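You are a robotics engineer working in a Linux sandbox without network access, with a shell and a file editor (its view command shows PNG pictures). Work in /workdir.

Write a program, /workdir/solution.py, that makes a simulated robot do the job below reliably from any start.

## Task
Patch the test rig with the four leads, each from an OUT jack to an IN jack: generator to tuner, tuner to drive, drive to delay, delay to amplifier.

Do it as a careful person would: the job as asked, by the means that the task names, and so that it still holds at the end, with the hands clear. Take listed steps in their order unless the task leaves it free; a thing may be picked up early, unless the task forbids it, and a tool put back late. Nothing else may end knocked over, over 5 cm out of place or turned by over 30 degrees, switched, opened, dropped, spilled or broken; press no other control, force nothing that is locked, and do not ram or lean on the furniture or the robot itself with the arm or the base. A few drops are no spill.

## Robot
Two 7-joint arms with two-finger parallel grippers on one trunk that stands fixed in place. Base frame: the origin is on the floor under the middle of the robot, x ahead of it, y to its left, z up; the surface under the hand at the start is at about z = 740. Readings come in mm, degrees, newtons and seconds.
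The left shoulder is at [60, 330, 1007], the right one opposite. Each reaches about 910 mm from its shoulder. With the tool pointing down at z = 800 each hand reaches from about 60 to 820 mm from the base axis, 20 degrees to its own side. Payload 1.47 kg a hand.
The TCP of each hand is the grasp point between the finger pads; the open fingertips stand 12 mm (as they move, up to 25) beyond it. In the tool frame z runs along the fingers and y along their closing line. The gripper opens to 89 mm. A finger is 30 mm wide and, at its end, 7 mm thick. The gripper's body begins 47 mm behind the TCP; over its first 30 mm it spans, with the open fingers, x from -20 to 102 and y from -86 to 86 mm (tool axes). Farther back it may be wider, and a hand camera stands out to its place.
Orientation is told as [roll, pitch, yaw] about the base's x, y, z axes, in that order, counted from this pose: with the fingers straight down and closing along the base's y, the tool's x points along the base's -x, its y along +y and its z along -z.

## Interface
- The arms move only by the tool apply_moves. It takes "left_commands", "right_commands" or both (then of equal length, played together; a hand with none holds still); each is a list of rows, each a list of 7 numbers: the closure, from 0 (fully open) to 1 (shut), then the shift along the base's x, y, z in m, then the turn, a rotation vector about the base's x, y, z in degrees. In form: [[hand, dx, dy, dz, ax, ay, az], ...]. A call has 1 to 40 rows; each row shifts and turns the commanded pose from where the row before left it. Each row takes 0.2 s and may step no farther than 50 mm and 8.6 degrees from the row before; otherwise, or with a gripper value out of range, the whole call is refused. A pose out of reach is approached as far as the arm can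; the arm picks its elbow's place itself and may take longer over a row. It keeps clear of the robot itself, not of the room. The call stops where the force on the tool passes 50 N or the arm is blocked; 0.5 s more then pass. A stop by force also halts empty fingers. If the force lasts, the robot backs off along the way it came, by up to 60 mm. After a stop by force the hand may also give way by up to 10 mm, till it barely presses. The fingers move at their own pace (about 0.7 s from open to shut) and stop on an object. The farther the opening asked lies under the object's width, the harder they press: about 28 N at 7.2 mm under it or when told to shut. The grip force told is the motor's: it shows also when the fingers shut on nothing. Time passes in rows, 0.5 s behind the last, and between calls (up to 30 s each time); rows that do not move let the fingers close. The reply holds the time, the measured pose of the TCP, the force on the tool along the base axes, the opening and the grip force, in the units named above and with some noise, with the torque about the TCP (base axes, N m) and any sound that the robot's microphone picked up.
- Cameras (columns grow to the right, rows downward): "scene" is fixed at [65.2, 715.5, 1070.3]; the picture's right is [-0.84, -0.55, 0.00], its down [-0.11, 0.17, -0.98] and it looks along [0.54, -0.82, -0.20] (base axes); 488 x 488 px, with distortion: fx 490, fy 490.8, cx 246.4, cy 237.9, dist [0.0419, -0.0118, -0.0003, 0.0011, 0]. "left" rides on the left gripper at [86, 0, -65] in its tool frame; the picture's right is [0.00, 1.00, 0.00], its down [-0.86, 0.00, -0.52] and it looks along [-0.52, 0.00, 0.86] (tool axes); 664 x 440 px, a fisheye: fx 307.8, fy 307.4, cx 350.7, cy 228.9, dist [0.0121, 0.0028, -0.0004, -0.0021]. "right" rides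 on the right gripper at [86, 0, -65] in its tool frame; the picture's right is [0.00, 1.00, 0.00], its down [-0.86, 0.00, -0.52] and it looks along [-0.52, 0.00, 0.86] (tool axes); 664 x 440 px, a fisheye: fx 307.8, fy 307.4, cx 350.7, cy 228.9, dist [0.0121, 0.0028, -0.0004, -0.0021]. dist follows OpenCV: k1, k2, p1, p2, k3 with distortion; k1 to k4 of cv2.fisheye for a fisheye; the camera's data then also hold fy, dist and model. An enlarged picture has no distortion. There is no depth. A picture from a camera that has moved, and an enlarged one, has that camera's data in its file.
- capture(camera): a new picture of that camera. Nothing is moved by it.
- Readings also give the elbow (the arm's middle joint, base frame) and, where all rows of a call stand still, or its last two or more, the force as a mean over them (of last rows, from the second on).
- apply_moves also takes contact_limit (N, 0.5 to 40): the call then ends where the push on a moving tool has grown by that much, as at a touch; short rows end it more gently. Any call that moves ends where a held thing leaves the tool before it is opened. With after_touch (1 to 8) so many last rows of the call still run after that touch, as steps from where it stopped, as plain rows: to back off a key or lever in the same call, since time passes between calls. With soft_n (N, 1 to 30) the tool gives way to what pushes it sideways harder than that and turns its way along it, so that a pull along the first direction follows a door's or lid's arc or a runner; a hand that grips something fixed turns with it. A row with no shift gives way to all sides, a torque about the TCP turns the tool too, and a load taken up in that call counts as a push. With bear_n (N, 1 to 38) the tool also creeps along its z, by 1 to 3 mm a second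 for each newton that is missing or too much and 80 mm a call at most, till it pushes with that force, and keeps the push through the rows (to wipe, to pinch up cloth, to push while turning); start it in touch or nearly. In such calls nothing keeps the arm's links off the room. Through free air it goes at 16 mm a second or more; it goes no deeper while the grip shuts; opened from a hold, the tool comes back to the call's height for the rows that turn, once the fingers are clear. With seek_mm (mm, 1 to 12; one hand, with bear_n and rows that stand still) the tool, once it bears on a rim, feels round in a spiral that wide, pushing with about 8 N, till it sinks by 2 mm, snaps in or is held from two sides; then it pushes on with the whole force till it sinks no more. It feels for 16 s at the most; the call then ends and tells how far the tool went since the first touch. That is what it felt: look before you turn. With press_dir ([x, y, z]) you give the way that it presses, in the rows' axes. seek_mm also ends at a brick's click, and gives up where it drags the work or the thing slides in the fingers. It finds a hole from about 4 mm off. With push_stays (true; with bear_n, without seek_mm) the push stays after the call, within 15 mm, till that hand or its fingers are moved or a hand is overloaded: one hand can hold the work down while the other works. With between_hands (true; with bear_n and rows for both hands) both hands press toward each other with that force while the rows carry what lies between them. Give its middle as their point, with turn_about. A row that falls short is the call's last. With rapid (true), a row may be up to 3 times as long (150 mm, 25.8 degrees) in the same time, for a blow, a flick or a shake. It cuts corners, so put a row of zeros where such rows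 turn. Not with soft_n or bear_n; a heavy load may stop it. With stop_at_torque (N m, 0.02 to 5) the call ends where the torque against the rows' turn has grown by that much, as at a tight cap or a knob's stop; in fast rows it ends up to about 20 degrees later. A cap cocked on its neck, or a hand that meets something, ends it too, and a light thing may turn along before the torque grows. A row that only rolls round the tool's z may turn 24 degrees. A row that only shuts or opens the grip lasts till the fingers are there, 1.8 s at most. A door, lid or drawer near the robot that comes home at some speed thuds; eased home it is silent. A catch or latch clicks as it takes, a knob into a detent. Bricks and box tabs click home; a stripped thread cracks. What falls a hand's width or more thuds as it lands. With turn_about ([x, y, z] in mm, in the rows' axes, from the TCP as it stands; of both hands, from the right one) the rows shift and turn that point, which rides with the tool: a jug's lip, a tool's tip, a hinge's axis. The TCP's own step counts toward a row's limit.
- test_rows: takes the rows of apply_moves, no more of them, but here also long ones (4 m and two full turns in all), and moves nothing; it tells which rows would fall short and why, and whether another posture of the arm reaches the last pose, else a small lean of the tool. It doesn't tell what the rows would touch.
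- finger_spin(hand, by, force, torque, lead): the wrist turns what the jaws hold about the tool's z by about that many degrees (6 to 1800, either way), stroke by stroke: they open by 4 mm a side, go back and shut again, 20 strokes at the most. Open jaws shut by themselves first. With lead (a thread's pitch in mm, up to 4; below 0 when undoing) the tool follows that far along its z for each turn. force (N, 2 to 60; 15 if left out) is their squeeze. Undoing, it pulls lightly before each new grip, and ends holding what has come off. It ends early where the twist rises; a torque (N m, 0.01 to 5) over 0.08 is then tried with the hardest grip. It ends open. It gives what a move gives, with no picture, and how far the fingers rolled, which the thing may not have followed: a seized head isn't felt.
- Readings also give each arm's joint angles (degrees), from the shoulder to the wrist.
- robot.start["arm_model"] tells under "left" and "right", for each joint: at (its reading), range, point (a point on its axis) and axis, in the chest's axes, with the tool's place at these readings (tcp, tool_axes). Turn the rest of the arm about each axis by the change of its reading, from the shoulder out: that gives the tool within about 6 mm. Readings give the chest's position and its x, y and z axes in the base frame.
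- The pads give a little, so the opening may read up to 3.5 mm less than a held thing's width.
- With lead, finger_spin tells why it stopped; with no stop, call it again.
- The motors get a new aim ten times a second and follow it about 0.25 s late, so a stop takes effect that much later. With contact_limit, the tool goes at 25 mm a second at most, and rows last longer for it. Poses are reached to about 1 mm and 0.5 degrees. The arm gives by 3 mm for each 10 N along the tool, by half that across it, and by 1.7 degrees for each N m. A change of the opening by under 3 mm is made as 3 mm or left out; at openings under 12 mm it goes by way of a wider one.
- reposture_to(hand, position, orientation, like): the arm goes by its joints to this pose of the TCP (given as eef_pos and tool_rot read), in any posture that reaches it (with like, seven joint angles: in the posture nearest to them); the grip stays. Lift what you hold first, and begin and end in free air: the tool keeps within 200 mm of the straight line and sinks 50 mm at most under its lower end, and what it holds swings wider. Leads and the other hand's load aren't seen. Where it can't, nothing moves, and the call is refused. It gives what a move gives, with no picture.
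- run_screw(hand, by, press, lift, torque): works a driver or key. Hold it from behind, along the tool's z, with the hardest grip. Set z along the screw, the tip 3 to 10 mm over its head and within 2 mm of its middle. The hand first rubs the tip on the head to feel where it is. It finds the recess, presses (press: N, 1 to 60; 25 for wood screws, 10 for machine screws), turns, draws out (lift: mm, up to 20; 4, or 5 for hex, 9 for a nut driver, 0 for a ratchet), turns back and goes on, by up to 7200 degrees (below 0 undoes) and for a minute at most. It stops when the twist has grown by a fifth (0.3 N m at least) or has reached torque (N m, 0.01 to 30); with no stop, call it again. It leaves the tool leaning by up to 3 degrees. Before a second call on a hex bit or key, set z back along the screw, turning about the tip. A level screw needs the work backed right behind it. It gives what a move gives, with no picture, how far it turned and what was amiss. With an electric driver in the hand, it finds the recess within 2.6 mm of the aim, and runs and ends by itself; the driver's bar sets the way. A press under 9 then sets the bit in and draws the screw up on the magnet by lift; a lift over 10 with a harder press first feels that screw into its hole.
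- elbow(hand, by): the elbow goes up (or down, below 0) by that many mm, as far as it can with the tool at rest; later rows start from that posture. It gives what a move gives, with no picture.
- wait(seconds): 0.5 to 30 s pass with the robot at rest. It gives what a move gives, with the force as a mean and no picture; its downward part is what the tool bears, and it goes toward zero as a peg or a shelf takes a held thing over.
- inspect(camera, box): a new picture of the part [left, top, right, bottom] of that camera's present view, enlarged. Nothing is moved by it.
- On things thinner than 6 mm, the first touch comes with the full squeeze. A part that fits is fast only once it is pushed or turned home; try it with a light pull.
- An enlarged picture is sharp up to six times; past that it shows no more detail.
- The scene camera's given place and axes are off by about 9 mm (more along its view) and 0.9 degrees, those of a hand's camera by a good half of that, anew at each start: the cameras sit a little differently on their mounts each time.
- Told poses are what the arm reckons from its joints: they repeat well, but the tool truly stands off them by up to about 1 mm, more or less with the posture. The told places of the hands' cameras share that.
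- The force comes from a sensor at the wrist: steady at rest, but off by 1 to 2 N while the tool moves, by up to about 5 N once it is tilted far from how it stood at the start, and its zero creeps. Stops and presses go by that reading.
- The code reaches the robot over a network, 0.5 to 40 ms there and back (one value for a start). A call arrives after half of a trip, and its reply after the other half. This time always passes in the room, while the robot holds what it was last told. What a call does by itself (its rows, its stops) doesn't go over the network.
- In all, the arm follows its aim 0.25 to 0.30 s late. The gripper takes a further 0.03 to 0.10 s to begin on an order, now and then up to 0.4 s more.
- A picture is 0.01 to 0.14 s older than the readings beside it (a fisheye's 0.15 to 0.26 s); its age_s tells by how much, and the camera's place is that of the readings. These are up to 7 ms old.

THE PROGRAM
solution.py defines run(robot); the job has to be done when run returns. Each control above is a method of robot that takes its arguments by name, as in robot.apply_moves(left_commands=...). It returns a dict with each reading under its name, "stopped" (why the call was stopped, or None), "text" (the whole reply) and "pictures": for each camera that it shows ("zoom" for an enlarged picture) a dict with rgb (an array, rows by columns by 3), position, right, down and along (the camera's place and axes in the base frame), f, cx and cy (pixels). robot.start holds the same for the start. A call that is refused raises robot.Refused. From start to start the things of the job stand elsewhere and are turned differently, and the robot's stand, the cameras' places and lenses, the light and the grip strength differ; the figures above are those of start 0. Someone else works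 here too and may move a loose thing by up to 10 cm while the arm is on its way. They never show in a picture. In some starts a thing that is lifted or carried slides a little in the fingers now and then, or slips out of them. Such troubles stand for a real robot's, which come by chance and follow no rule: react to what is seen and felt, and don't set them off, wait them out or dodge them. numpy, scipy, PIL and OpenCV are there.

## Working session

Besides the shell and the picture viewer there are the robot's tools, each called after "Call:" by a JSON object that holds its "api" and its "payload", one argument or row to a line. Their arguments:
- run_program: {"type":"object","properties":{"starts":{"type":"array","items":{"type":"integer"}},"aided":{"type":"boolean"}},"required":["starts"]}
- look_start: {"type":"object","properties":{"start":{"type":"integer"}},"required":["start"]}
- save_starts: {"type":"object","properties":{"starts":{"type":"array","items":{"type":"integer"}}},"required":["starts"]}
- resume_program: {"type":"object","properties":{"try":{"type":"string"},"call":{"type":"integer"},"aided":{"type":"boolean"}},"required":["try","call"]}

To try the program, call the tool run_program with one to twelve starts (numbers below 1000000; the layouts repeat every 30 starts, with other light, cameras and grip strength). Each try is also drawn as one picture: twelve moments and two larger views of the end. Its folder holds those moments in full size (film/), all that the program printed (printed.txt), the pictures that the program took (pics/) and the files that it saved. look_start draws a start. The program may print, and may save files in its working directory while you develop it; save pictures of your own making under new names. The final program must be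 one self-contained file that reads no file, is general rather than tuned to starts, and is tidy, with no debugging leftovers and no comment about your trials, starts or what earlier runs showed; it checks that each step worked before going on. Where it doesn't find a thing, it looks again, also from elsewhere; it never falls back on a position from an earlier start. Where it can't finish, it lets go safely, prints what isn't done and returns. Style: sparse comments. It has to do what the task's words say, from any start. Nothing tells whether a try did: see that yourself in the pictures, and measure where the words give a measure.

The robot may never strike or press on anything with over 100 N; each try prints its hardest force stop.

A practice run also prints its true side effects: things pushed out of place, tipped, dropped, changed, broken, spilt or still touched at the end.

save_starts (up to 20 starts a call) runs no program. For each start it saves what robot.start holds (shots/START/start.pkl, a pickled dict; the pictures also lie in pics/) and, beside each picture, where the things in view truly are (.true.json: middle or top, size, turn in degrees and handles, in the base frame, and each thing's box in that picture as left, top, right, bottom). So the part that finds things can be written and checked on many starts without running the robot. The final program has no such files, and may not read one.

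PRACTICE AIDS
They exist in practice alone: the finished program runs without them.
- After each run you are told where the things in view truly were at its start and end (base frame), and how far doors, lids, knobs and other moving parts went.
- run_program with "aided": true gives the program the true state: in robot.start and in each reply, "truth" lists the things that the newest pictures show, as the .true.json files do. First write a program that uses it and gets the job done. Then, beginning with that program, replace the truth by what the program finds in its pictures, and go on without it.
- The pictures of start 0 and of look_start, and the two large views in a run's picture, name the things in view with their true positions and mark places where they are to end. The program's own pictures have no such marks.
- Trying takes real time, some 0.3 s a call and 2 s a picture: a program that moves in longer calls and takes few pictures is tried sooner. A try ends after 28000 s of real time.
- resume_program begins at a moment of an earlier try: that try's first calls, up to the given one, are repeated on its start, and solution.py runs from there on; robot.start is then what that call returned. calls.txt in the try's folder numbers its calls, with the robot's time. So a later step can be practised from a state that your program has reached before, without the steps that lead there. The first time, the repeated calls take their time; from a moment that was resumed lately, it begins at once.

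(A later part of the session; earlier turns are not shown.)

View /workdir/dev/m_scene_0.png

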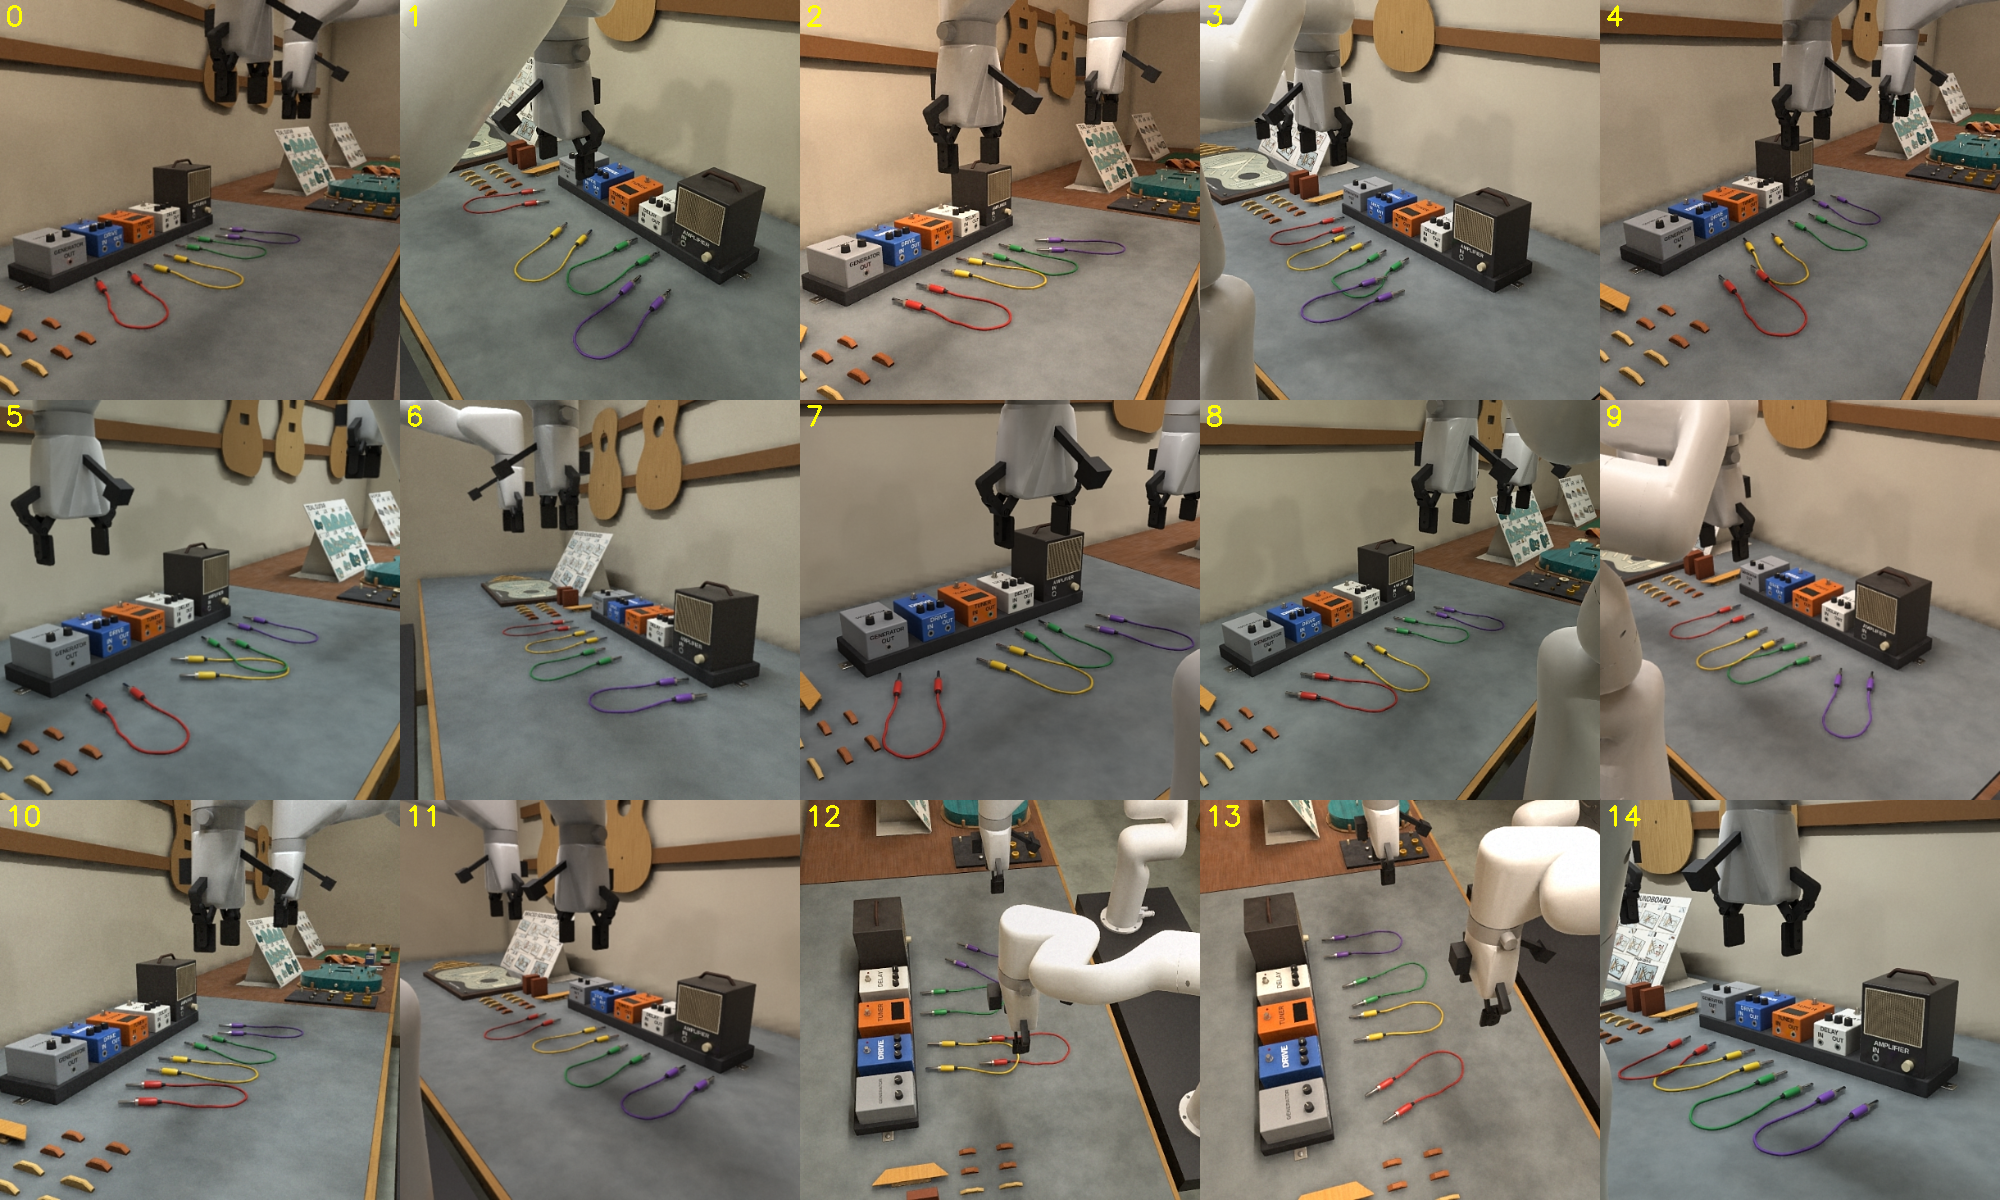

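View /workdir/dev/m_right_0.png

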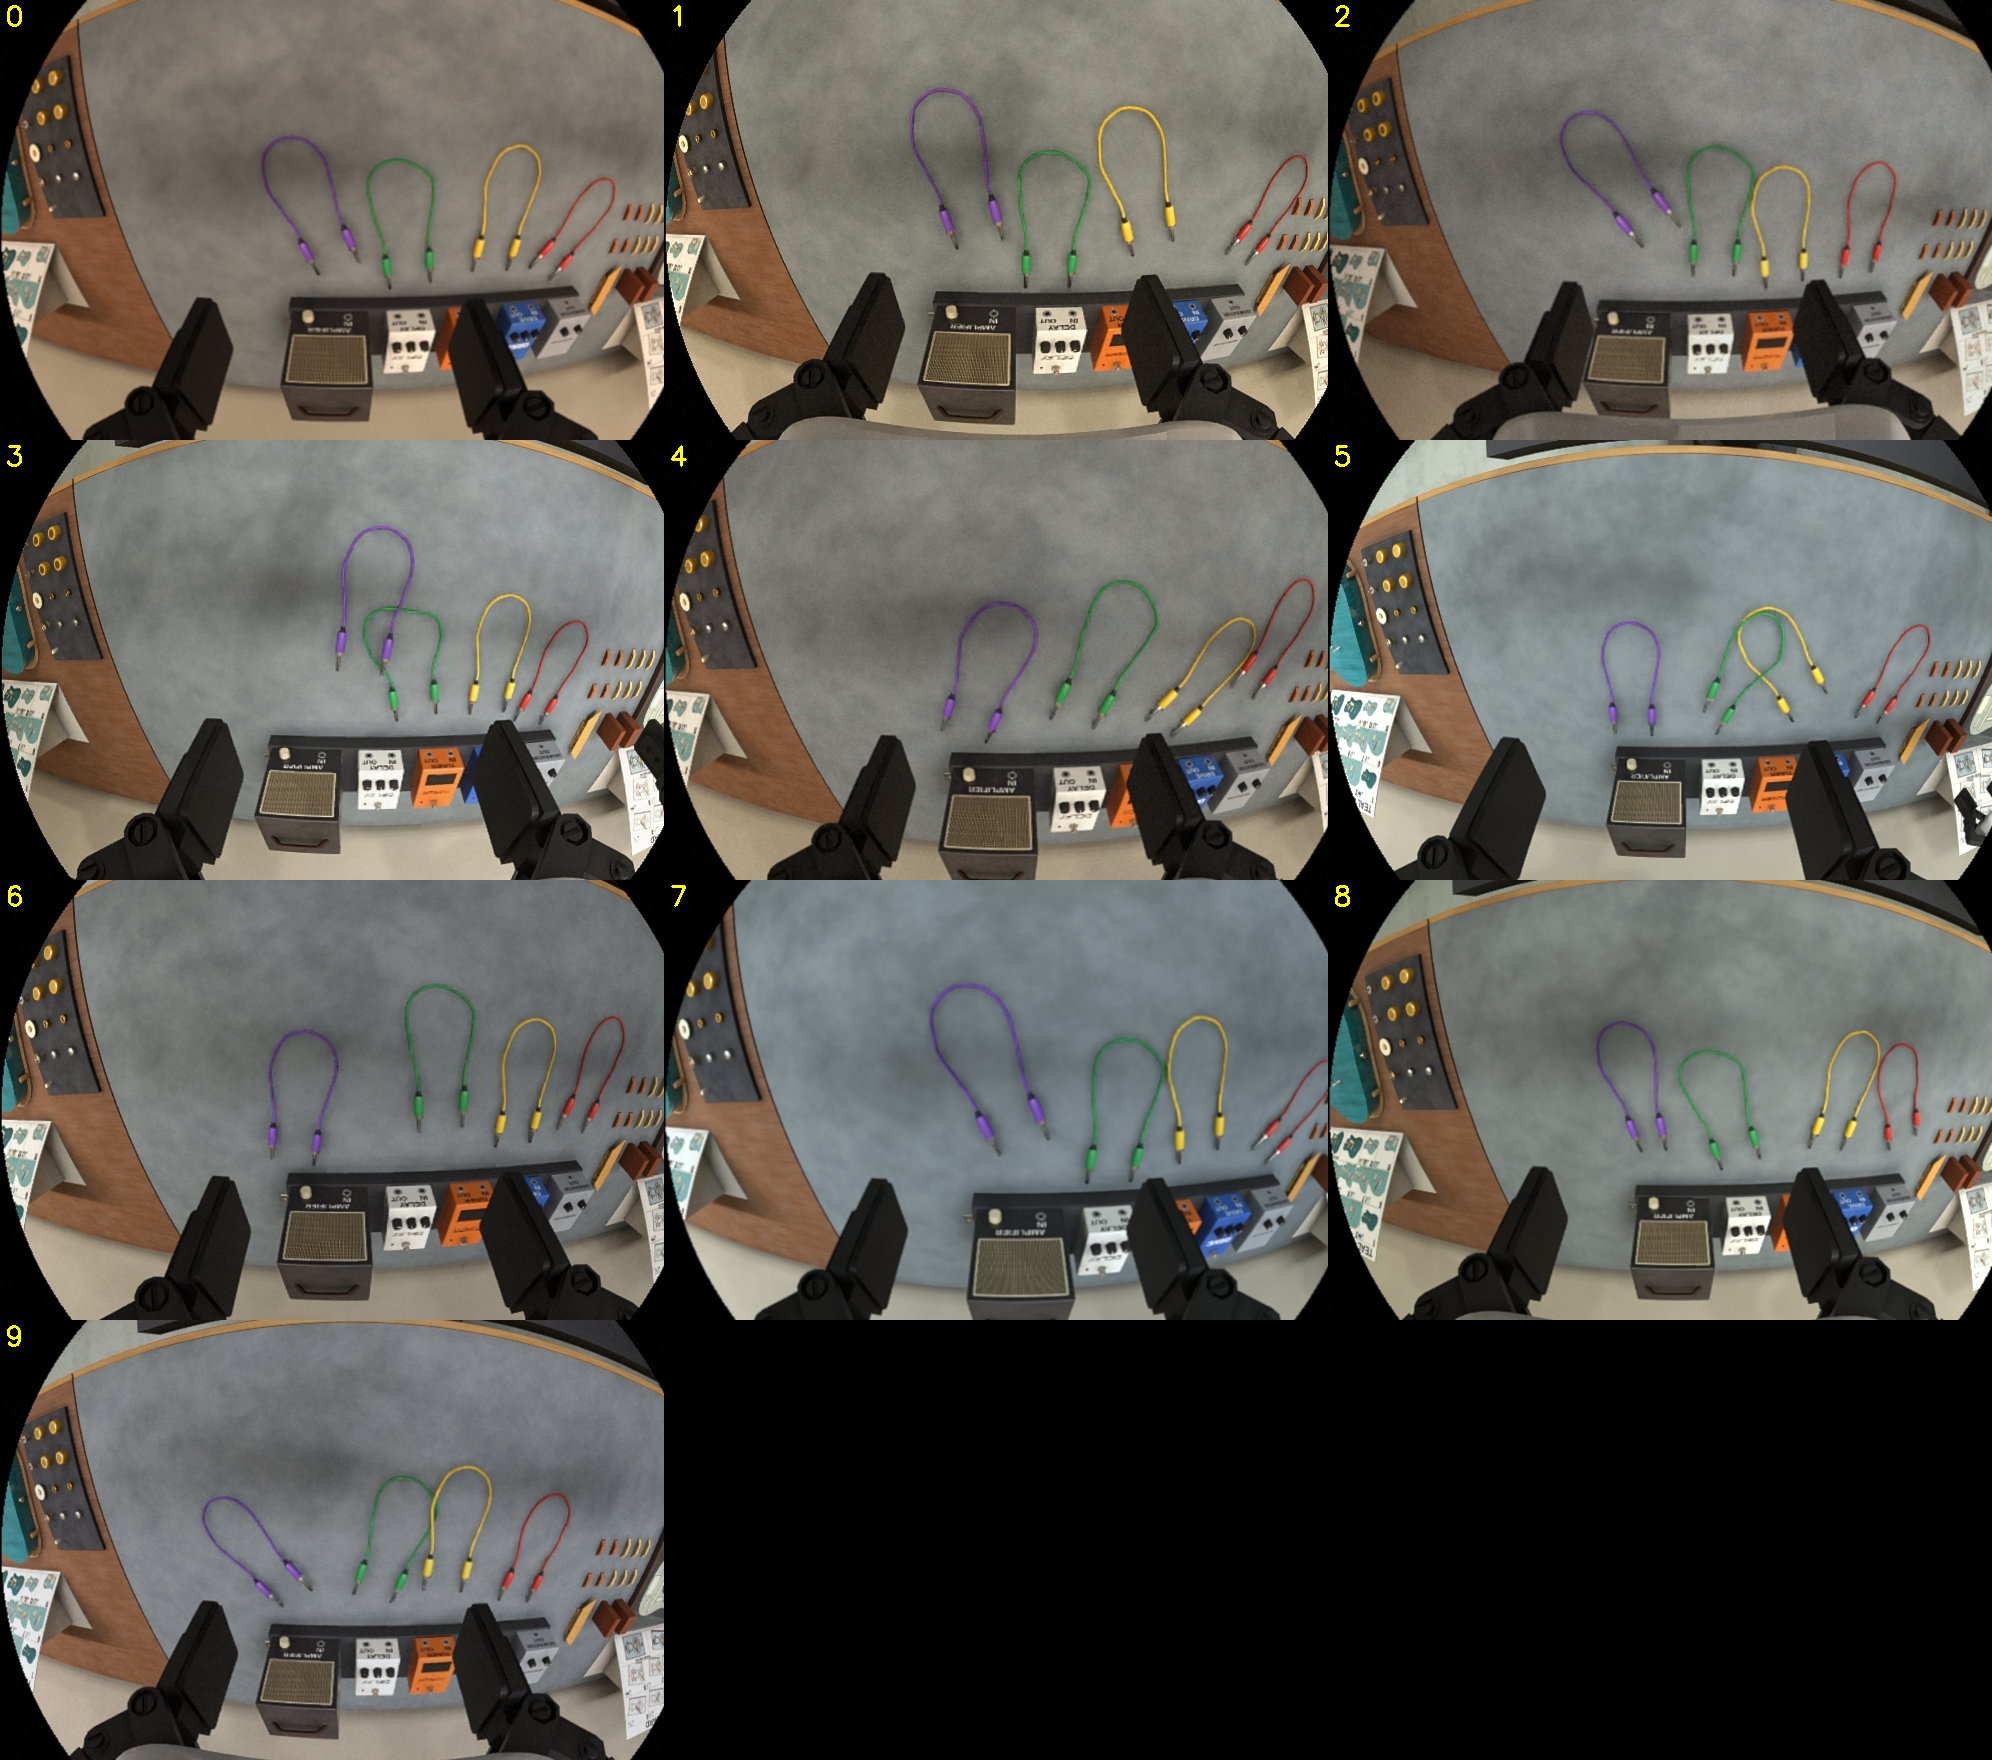

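View /workdir/dev/m_scene_15.png

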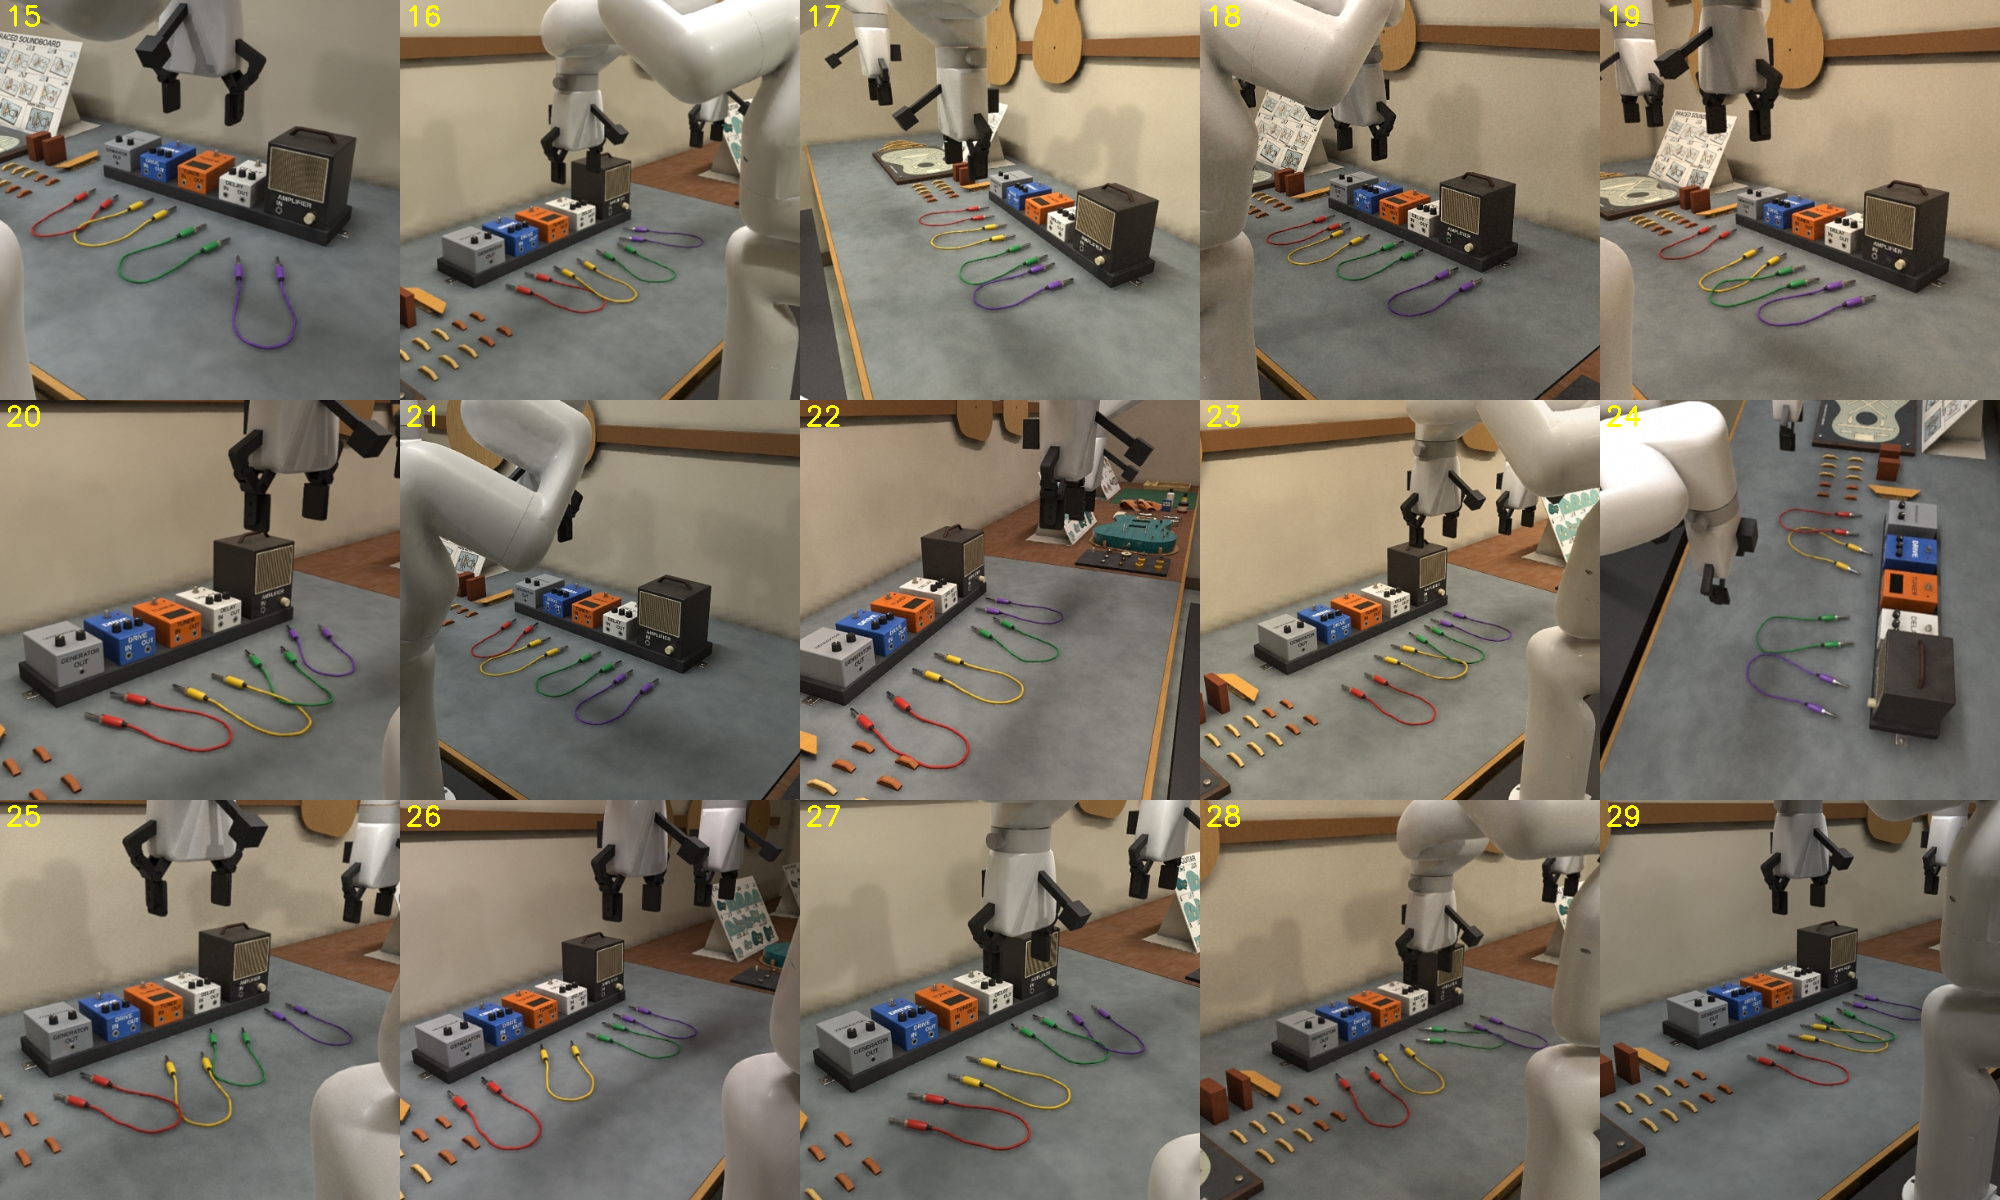

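```bash
cd /workdir; cat > dev/layouts.py <<'E'
import json, glob, numpy as np, cv2
ims=[]
for s in range(30):
    th={}
    for c in ('scene','left','right'):
        for t in json.load(open(f'shots/{s}/pics/000_{c}.true.json'))['things']:
            th[(t['name'],tuple(t['centre']))]=t
    out=[]
    for col in ('red','yellow','green','purple'):
        out.append(col[0]+':'+' '.join(f"({t['centre'][0]:.0f},{t['centre'][1]:.0f},{t['centre'][2]:.0f} y{t['yaw']+90:.0f} t{t['tilt']})" for t in th.values() if t['name']==col+' plug'))
    print(s,' '.join(out), set(t['name'] for t in th.values() if 'plug' not in t['name'] and 'lead' not in t['name']))
E
python3 dev/layouts.py
```

```text
0 r:(640,202,747 y-28 t90) (607,140,747 y-28 t90) y:(604,74,747 y0 t90) (604,4,747 y0 t90) g:(625,-75,747 y10 t90) (637,-144,747 y11 t90) p:(583,-203,747 y20 t90) (608,-268,747 y20 t90) {'cedar brace'}
1 r:(613,273,747 y-23 t90) (585,209,747 y-23 t90) y:(557,56,747 y23 t90) (584,-8,747 y23 t90) g:(643,-89,747 y1 t90) (645,-159,747 y1 t90) p:(555,-201,747 y13 t90) (570,-269,747 y13 t90) {'cedar brace'}
2 r:(604,108,747 y6 t90) (612,39,747 y6 t90) y:(616,-43,747 y12 t90) (630,-111,747 y12 t90) g:(598,-165,747 y0 t90) (598,-235,747 y0 t90) p:(506,-277,747 y33 t90) (543,-335,747 y33 t90) {'finger brace', 'cedar brace'}
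3 r:(640,284,747 y-11 t90) (626,215,747 y-11 t90) y:(601,174,747 y3 t90) (605,104,747 y3 t90) g:(603,34,747 y12 t90) (618,-34,747 y12 t90) p:(523,-55,748 y-8 t89) (513,-125,747 y-8 t90) {'cedar brace'}
4 r:(566,227,747 y-23 t90) (539,163,747 y-23 t90) y:(639,80,747 y-33 t90) (600,21,747 y-33 t90) g:(607,-73,747 y-17 t90) (586,-140,747 y-17 t90) p:(635,-236,747 y-20 t90) (610,-302,747 y-20 t90) {'cedar brace'}
5 r:(615,245,747 y-17 t90) (594,178,747 y-17 t90) y:(539,60,747 y37 t90) (602,7,747 y35 t90) g:(624,-103,747 y-22 t90) (570,-132,747 y-16 t90) p:(625,-235,747 y-3 t90) (622,-305,747 y-3 t90) {'cedar brace'}
6 r:(586,247,747 y-7 t90) (577,177,747 y-7 t90) y:(603,114,747 y5 t90) (609,45,747 y5 t90) g:(565,-30,747 y8 t90) (575,-100,747 y8 t90) p:(640,-257,747 y-11 t90) (628,-325,747 y-11 t90) {'finger brace', 'cedar brace'}
7 r:(633,340,747 y-33 t90) (595,281,747 y-33 t90) y:(586,165,747 y19 t90) (609,99,747 y18 t90) g:(638,33,747 y0 t90) (638,-37,747 y0 t90) p:(558,-114,747 y21 t90) (583,-179,747 y21 t90) {'finger brace', 'cedar brace'}
8 r:(559,343,747 y28 t90) (592,281,747 y28 t90) y:(580,178,747 y-6 t90) (572,108,747 y-6 t90) g:(595,1,747 y21 t90) (620,-63,747 y20 t90) p:(572,-156,747 y9 t90) (577,-202,747 y14 t90) set()
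9 r:(608,199,747 y-7 t90) (599,130,747 y-7 t90) y:(576,42,747 y-1 t90) (570,-27,747 y-2 t89) g:(599,-73,747 y-16 t90) (580,-140,747 y-15 t90) p:(577,-242,747 y35 t90) (617,-299,747 y35 t90) {'cedar brace'}
10 r:(566,262,747 y24 t90) (595,198,747 y24 t90) y:(596,127,747 y10 t90) (608,59,747 y10 t90) g:(602,-41,747 y-14 t90) (585,-109,747 y-14 t90) p:(559,-166,747 y20 t90) (583,-231,747 y20 t90) {'finger brace', 'cedar brace'}
11 r:(566,243,747 y7 t90) (575,173,747 y7 t90) y:(636,50,747 y-10 t90) (624,-19,747 y-10 t90) g:(602,-87,747 y5 t90) (608,-156,747 y5 t90) p:(624,-248,747 y5 t90) (629,-317,747 y5 t90) {'cedar brace'}
12 r:(511,129,747 y-3 t90) (507,60,747 y-3 t90) y:(638,128,747 y-7 t90) (630,58,747 y-7 t90) g:(642,-42,747 y-2 t90) (639,-112,747 y-2 t90) p:(569,-211,747 y-34 t90) (530,-269,747 y-34 t90) {'cedar brace'}
13 r:(565,248,747 y20 t90) (589,183,747 y20 t90) y:(587,54,747 y0 t90) (587,-16,747 y0 t90) g:(574,-56,747 y11 t90) (588,-124,747 y11 t90) p:(621,-235,747 y-2 t90) (618,-305,747 y-2 t90) {'finger brace', 'cedar brace'}
14 r:(596,216,747 y11 t90) (606,145,747 y11 t90) y:(629,66,747 y-14 t90) (610,-1,747 y-16 t90) g:(587,-58,747 y-9 t90) (576,-127,747 y-9 t90) p:(600,-181,747 y-6 t90) (593,-251,747 y-6 t90) {'cedar brace'}
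15 r:(588,119,747 y6 t90) (594,49,747 y13 t90) y:(626,-15,747 y-8 t90) (623,-82,747 y-6 t90) g:(596,-173,747 y-15 t90) (578,-241,747 y-15 t90) p:(537,-315,747 y32 t90) (574,-374,747 y32 t90) {'finger brace', 'cedar brace'}
16 r:(615,265,747 y10 t90) (627,196,747 y11 t90) y:(600,139,747 y-7 t90) (587,75,747 y-12 t90) g:(587,3,747 y-13 t90) (572,-66,747 y-13 t90) p:(598,-126,747 y28 t90) (631,-187,747 y28 t90) {'cedar brace'}
17 r:(624,201,747 y-13 t90) (608,133,747 y-13 t90) y:(612,61,747 y-11 t90) (598,-8,747 y-11 t90) g:(610,-74,747 y4 t90) (615,-144,747 y3 t90) p:(608,-179,747 y-1 t90) (606,-249,747 y-1 t90) {'cedar brace'}
18 r:(627,242,747 y-3 t90) (623,172,747 y-3 t90) y:(600,131,747 y6 t90) (608,61,747 y6 t90) g:(644,-23,747 y-2 t90) (642,-93,747 y-2 t90) p:(631,-214,747 y-1 t90) (630,-284,747 y-1 t90) {'cedar brace'}
19 r:(607,326,747 y16 t90) (626,258,747 y16 t90) y:(594,114,747 y11 t90) (607,45,747 y10 t90) g:(590,-18,747 y-13 t90) (568,-78,747 y-18 t90) p:(612,-138,747 y-19 t90) (590,-204,747 y-19 t90) {'finger brace', 'cedar brace'}
20 r:(612,233,747 y24 t90) (641,170,747 y25 t90) y:(591,85,747 y10 t90) (578,8,747 y10 t87) g:(609,-85,747 y-24 t90) (577,-146,747 y-29 t90) p:(642,-236,747 y-35 t90) (601,-293,747 y-35 t90) {'cedar brace'}
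21 r:(618,102,747 y16 t90) (638,35,747 y16 t90) y:(595,-44,747 y-7 t90) (587,-113,747 y-6 t90) g:(617,-197,747 y-5 t90) (612,-266,747 y-5 t90) p:(593,-318,747 y3 t90) (597,-388,747 y3 t90) {'finger brace', 'cedar brace'}
22 r:(643,292,747 y-22 t90) (617,227,747 y-22 t90) y:(616,134,747 y-6 t90) (608,64,747 y-6 t90) g:(597,-68,747 y-24 t90) (569,-133,747 y-24 t90) p:(633,-182,747 y2 t90) (636,-252,747 y2 t90) {'cedar brace'}
23 r:(532,316,747 y2 t90) (535,246,747 y2 t90) y:(580,166,747 y12 t90) (591,96,747 y17 t90) g:(604,28,747 y-8 t90) (605,-35,747 y-5 t90) p:(619,-86,747 y8 t90) (629,-156,747 y8 t90) {'cedar brace'}
24 r:(600,272,747 y5 t90) (598,205,747 y0 t89) y:(639,153,747 y-17 t90) (615,87,747 y-20 t90) g:(599,-63,747 y13 t90) (614,-132,747 y13 t90) p:(614,-221,747 y-13 t90) (598,-289,747 y-13 t90) {'cedar brace'}
25 r:(603,323,747 y25 t90) (635,260,747 y20 t90) y:(592,130,747 y-25 t90) (562,66,747 y-28 t90) g:(633,-12,747 y-35 t90) (593,-70,747 y-35 t90) p:(631,-205,747 y-6 t90) (624,-274,747 y-6 t90) {'finger brace', 'cedar brace'}
26 r:(633,293,747 y-8 t90) (624,223,747 y-8 t90) y:(641,71,747 y-35 t90) (601,13,747 y-35 t90) g:(594,-66,747 y7 t90) (603,-136,747 y7 t90) p:(615,-192,747 y0 t90) (615,-262,747 y0 t90) {'cedar brace'}
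27 r:(553,250,747 y28 t90) (586,189,747 y28 t90) y:(582,107,747 y19 t90) (605,41,747 y19 t90) g:(634,-106,747 y-3 t90) (630,-174,747 y-4 t90) p:(591,-236,747 y-25 t90) (569,-303,747 y-21 t90) {'cedar brace'}
28 r:(605,202,747 y-20 t90) (581,137,747 y-20 t90) y:(629,63,747 y-21 t90) (604,-2,747 y-21 t90) g:(599,-83,747 y35 t90) (640,-140,747 y35 t90) p:(568,-233,747 y-3 t89) (566,-302,747 y-3 t90) {'cedar brace'}
29 r:(554,215,747 y9 t90) (565,146,747 y9 t90) y:(568,70,747 y22 t90) (590,4,747 y22 t88) g:(607,-50,747 y-11 t90) (592,-118,747 y-12 t90) p:(612,-182,747 y11 t90) (625,-251,747 y11 t90) {'finger brace', 'cedar brace'}
```

```bash
cd /workdir; cat > dev/camtool.py <<'E'
import pickle, numpy as np
from scipy.spatial.transform import Rotation as Rot
R0=np.diag([-1.,1,-1])
np.set_printoptions(precision=2,suppress=True)
for s in range(0,30,2):
    d=pickle.load(open(f'shots/{s}/start.pkl','rb'))
    o=[]
    for h in ('left','right'):
        p=d['pictures'][h]
        R=Rot.from_euler('xyz',d[h+'_tool_rot'],degrees=True).as_matrix()@R0
        o.append(f"{R.T@(p['position']-np.array(d[h+'_eef_pos']))} {R.T@p['along']} {R.T@p['right']} {p['cx']} {p['cy']}")
    print(s,*o)
E
python3 dev/camtool.py
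cat > solution.py <<'E'
import numpy as np, pickle
from scipy.spatial.transform import Rotation as Rot
R0=np.diag([-1.,1,-1])
def rot(pitch=0,yaw=0,roll=0):
    return Rot.from_euler('xyz',[roll,pitch,yaw],degrees=True).as_matrix()@R0
class A:
    def __init__(s,robot):
        s.r=robot; s.last=robot.start; s.log=[]
    def pose(s,h):
        return np.array(s.last[h+'_eef_pos'],float), Rot.from_euler('xyz',s.last[h+'_tool_rot'],degrees=True).as_matrix()@R0
    def rows(s,h,p,R,g,step=40):
        p0,Ra=s.pose(h)
        d=np.array(p)-p0; rv=Rot.from_matrix(R@Ra.T).as_rotvec(degrees=True)
        n=int(max(1,np.ceil(np.linalg.norm(d)/step),np.ceil(np.linalg.norm(rv)/7)))
        return [[g,*(d/n/1000),*(rv/n)]]*n
    def go(s,h,p,R,g=0,**k):
        s.last=s.r.apply_moves(**{h+'_commands':[list(map(float,r)) for r in s.rows(h,p,R,g)]},**k)
        print(h,p,s.last[h+'_eef_pos'],s.last[h+'_tool_rot'],s.last['stopped'],list(s.last['pictures']))
    def cap(s,h):
        r=s.r.capture(camera=h); s.log.append(r); return r
def run(robot):
    a=A(robot)
    print(robot.start.keys())
    print(robot.start.get('truth'))
    a.go('right',[560,-150,900],rot(-25))
    print(a.last['text'])
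    a.cap('right')
    r=robot.inspect(camera='right',box=[250,170,450,300]); a.log.append(r); print(r['text'],{k:v for k,v in r['pictures']['zoom'].items() if k!='rgb'},r['pictures']['zoom']['rgb'].shape)
    a.go('right',[620,-150,830],rot(-25))
    a.cap('right')
    r=robot.inspect(camera='right',box=[250,170,450,300]); a.log.append(r)
    r=robot.inspect(camera='right',box=[300,200,400,300]); a.log.append(r); print(r['text'],{k:v for k,v in r['pictures']['zoom'].items() if k!='rgb'},r['pictures']['zoom']['rgb'].shape)
    a.go('left',[620,130,830],rot(-25),g=0.84)
    a.cap('left')
    r=robot.inspect(camera='left',box=[200,130,500,400]); a.log.append(r); print(r['text'],{k:v for k,v in r['pictures']['zoom'].items() if k!='rgb'},r['pictures']['zoom']['rgb'].shape)
    r=robot.inspect(camera='scene',box=[0,200,250,400]); a.log.append(r)
    for h,p in (('left',[700,-100,810]),('left',[700,200,810]),('right',[700,100,810]),('right',[700,-350,810])):
        for pit in (0,-20):
            t=robot.test_rows(**{h+'_commands':[list(map(float,r)) for r in a.rows(h,p,rot(pit),0)]})
            print(h,p,pit,t)
    pickle.dump(a.log,open('log.pkl','wb'))
E
```

```text
0 [ 86.1   -0.05 -64.7 ] [-0.52  0.    0.86] [-0.  1. -0.] 350.7 228.9 [ 85.4   1.  -65.2] [-0.52  0.    0.86] [ 0.  1. -0.] 350.7 228.9
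2 [ 86.4    0.15 -64.8 ] [-0.52  0.    0.85] [-0.  1. -0.] 350.7 228.9 [ 86.1   -0.35 -63.  ] [-0.52  0.    0.85] [-0.  1. -0.] 350.7 228.9
4 [ 86.5   -0.05 -64.8 ] [-0.52  0.    0.86] [-0.  1. -0.] 350.7 228.9 [ 85.7   -0.85 -65.  ] [-0.52  0.    0.85] [-0.  1. -0.] 350.7 228.9
6 [ 86.2   0.1 -64.5] [-0.52  0.    0.86] [-0.  1. -0.] 350.7 228.9 [ 87.5    0.19 -65.3 ] [-0.52  0.    0.86] [ 0.  1. -0.] 350.7 228.9
8 [ 86.7  -0.2 -65. ] [-0.52  0.    0.86] [0. 1. 0.] 350.7 228.9 [ 85.3   -0.75 -65.2 ] [-0.52 -0.    0.86] [-0.  1.  0.] 350.7 228.9
10 [ 86.01  -0.02 -64.85] [-0.52  0.    0.86] [ 0.  1. -0.] 350.7 228.9 [ 86.3    0.85 -65.  ] [-0.52  0.    0.86] [ 0.  1. -0.] 350.7 228.9
12 [ 86.49  -0.05 -64.85] [-0.52 -0.    0.86] [-0.  1.  0.] 350.7 228.9 [ 86.7   -0.95 -65.1 ] [-0.52 -0.    0.86] [-0.  1.  0.] 350.7 228.9
14 [ 86.09   0.   -64.95] [-0.52  0.    0.86] [ 0.  1. -0.] 350.7 228.9 [ 85.37   0.8  -65.1 ] [-0.52  0.    0.86] [ 0.  1. -0.] 350.7 228.9
16 [ 86.3   0.2 -65.1] [-0.52  0.    0.86] [-0.  1. -0.] 350.7 228.9 [ 87.37   0.14 -65.31] [-0.52  0.    0.86] [-0.  1. -0.] 350.7 228.9
18 [ 86.19   0.09 -64.95] [-0.52  0.    0.86] [ 0.  1. -0.] 350.7 228.9 [ 87.09  -0.7  -64.95] [-0.52  0.    0.85] [ 0.  1. -0.] 350.7 228.9
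20 [ 86.29  -0.49 -64.75] [-0.52  0.    0.86] [ 0.  1. -0.] 350.7 228.9 [ 85.7   1.1 -64.8] [-0.52 -0.    0.86] [0. 1. 0.] 350.7 228.9
22 [ 86.29   0.25 -64.85] [-0.52  0.    0.86] [-0.  1. -0.] 350.7 228.9 [ 86.9   -0.45 -65.1 ] [-0.52  0.    0.86] [-0.  1. -0.] 350.7 228.9
24 [ 86.6   -0.15 -65.  ] [-0.52  0.    0.86] [ 0.  1. -0.] 350.7 228.9 [ 85.99  -0.7  -63.55] [-0.52  0.    0.86] [ 0.  1. -0.] 350.7 228.9
26 [ 86.4   -0.15 -64.9 ] [-0.52 -0.    0.86] [-0.  1.  0.] 350.7 228.9 [ 85.1   -0.15 -64.9 ] [-0.52 -0.    0.86] [-0.  1.  0.] 350.7 228.9
28 [ 86.2   -0.01 -64.6 ] [-0.52  0.    0.86] [-0.  1. -0.] 350.7 228.9 [ 85.5   0.7 -65.2] [-0.52  0.    0.86] [-0.  1. -0.] 350.7 228.9
```

Call:
{"api": "run_program", "payload": {
  "starts": [0],
  "aided": true
}}

```text
start 0: the program ran to its end; ended at 6 s after 19 calls; force stops 0; side effects: none; picture: runs/004_start0/film.png
truly, at the start (base frame, mm): red patch lead middle [519.0, 227.0, 743.0]; red plug middle [640.0, 202.0, 747.0], turned -118.0 degrees; red plug middle [607.0, 140.0, 747.0], turned -118.0 degrees; yellow patch lead middle [485.0, 40.0, 743.0]; yellow plug middle [604.0, 74.0, 747.0], turned -90.0 degrees; yellow plug middle [604.0, 4.0, 747.0], turned -90.0 degrees; green patch lead middle [515.0, -131.0, 743.0]; green plug middle [625.0, -75.0, 747.0], turned -80.0 degrees; green plug middle [637.0, -144.0, 747.0], turned -79.0 degrees; purple patch lead middle [484.0, -276.0, 743.0]; purple plug middle [583.0, -203.0, 747.0], turned -70.0 degrees; purple plug middle [608.0, -268.0, 747.0], turned -70.0 degrees; cedar brace middle [520.0, 341.0, 745.0], turned 0.0 degrees; cedar brace middle [520.0, 383.0, 745.0], turned 0.0 degrees
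truly, at the end (base frame, mm): red patch lead middle [519.0, 227.0, 743.0]; red plug middle [640.0, 202.0, 747.0], turned -118.0 degrees; red plug middle [607.0, 140.0, 747.0], turned -118.0 degrees; yellow patch lead middle [485.0, 40.0, 743.0]; yellow plug middle [604.0, 74.0, 747.0], turned -90.0 degrees; yellow plug middle [604.0, 4.0, 747.0], turned -90.0 degrees; green patch lead middle [515.0, -131.0, 743.0]; green plug middle [625.0, -75.0, 747.0], turned -80.0 degrees; green plug middle [637.0, -144.0, 747.0], turned -79.0 degrees; purple patch lead middle [484.0, -276.0, 743.0]; purple plug middle [583.0, -203.0, 747.0], turned -70.0 degrees; purple plug middle [608.0, -268.0, 747.0], turned -70.0 degrees; cedar brace middle [600.0, 341.0, 745.0], turned 0.0 degrees; cedar brace middle [520.0, 341.0, 745.0], turned 0.0 degrees; cedar brace middle [600.0, 383.0, 745.0], turned 0.0 degrees; bridge plate middle [720.0, 375.0, 755.0], turned -90.0 degrees
w is in reach', 'every row is in reach': '', 'truth': [{'name': 'red patch lead', 'centre': [519.0, 227.0, 743.0], 'corners': [[459.0, 226.0, 742.0], [575.0, 157.0, 747.0], [608.0, 219.0, 747.0], [489.0, 280.0, 742.0]], 'top_z': 747.0}, {'name': 'red plug', 'centre': [640.0, 202.0, 747.0], 'size': [14.0, 14.0, 76.0], 'yaw': -118.0, 'tilt': 90, 'foot_top_z': [740.0, 754.0]}, {'name': 'red plug', 'centre': [607.0, 140.0, 747.0], 'size': [14.0, 14.0, 76.0], 'yaw': -118.0, 'tilt': 90, 'foot_top_z': [740.0, 754.0]}, {'name': 'yellow patch lead', 'centre': [485.0, 40.0, 743.0], 'corners': [[430.0, 70.0, 742.0], [431.0, 11.0, 742.0], [568.0, 4.0, 747.0], [568.0, 74.0, 747.0]], 'top_z': 747.0}, {'name': 'yellow plug', 'centre': [604.0, 74.0, 747.0], 'size': [14.0, 14.0, 76.0], 'yaw': -90.0, 'tilt': 90, 'foot_top_z':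 [740.0, 754.0]}, {'name': 'yellow plug', 'centre': [604.0, 4.0, 747.0], 'size': [14.0, 14.0, 76.0], 'yaw': -90.0, 'tilt': 90, 'foot_top_z': [740.0, 754.0]}, {'name': 'green patch lead', 'centre': [515.0, -131.0, 743.0], 'corners': [[466.0, -100.0, 742.0], [469.0, -176.0, 742.0], [602.0, -150.0, 747.0], [589.0, -81.0, 747.0]], 'top_z': 747.0}, {'name': 'green plug', 'centre': [625.0, -75.0, 747.0], 'size': [14.0, 14.0, 76.0], 'yaw': -80.0, 'tilt': 90, 'foot_top_z': [740.0, 754.0]}, {'name': 'green plug', 'centre': [637.0, -144.0, 747.0], 'size': [14.0, 14.0, 76.0], 'yaw': -79.0, 'tilt': 90, 'foot_top_z': [740.0, 754.0]}, {'name': 'purple patch lead', 'centre': [484.0, -276.0, 743.0], 'corners': [[424.0, -262.0, 742.0], [439.0, -320.0, 742.0], [574.0, -281.0, 747.0], [550.0, -215.0, 747.0]], 'top_z': 747.0}, {'name': 'purple plug', 'centre': [583.0, -203.0, 747.0], 'size': [14.0, 14.0, 76.0], 'yaw': -70.0, 'tilt': 90, 'foot_top_z': [740.0, 754.0]}, {'name': 'purple plug', 'centre': [608.0, -268.0, 747.0], 'size': [14.0, 14.0, 76.0], 'yaw': -70.0, 'tilt': 90, 'foot_top_z': [740.0, 754.0]}, {'name': 'cedar brace', 'centre': [600.0, 341.0, 745.0], 'size': [36.0, 10.0, 11.0], 'yaw': 0.0, 'tilt': 0, 'foot_top_z': [740.0, 751.0]}, {'name': 'cedar brace', 'centre': [520.0, 341.0, 745.0], 'size': [36.0, 10.0, 11.0], 'yaw': 0.0, 'tilt': 0, 'foot_top_z': [740.0, 751.0]}, {'name': 'cedar brace', 'centre': [600.0, 383.0, 745.0], 'size': [36.0, 10.0, 11.0], 'yaw': 0.0, 'tilt': 0, 'foot_top_z': [740.0, 751.0]}, {'name': 'bridge plate', 'centre': [720.0, 375.0, 755.0], 'size': [30.0, 152.0, 3.0], 'yaw': -90.0, 'tilt': 0, 'foot_top_z': [753.0, 756.0]}], 'pictures': {}}
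```

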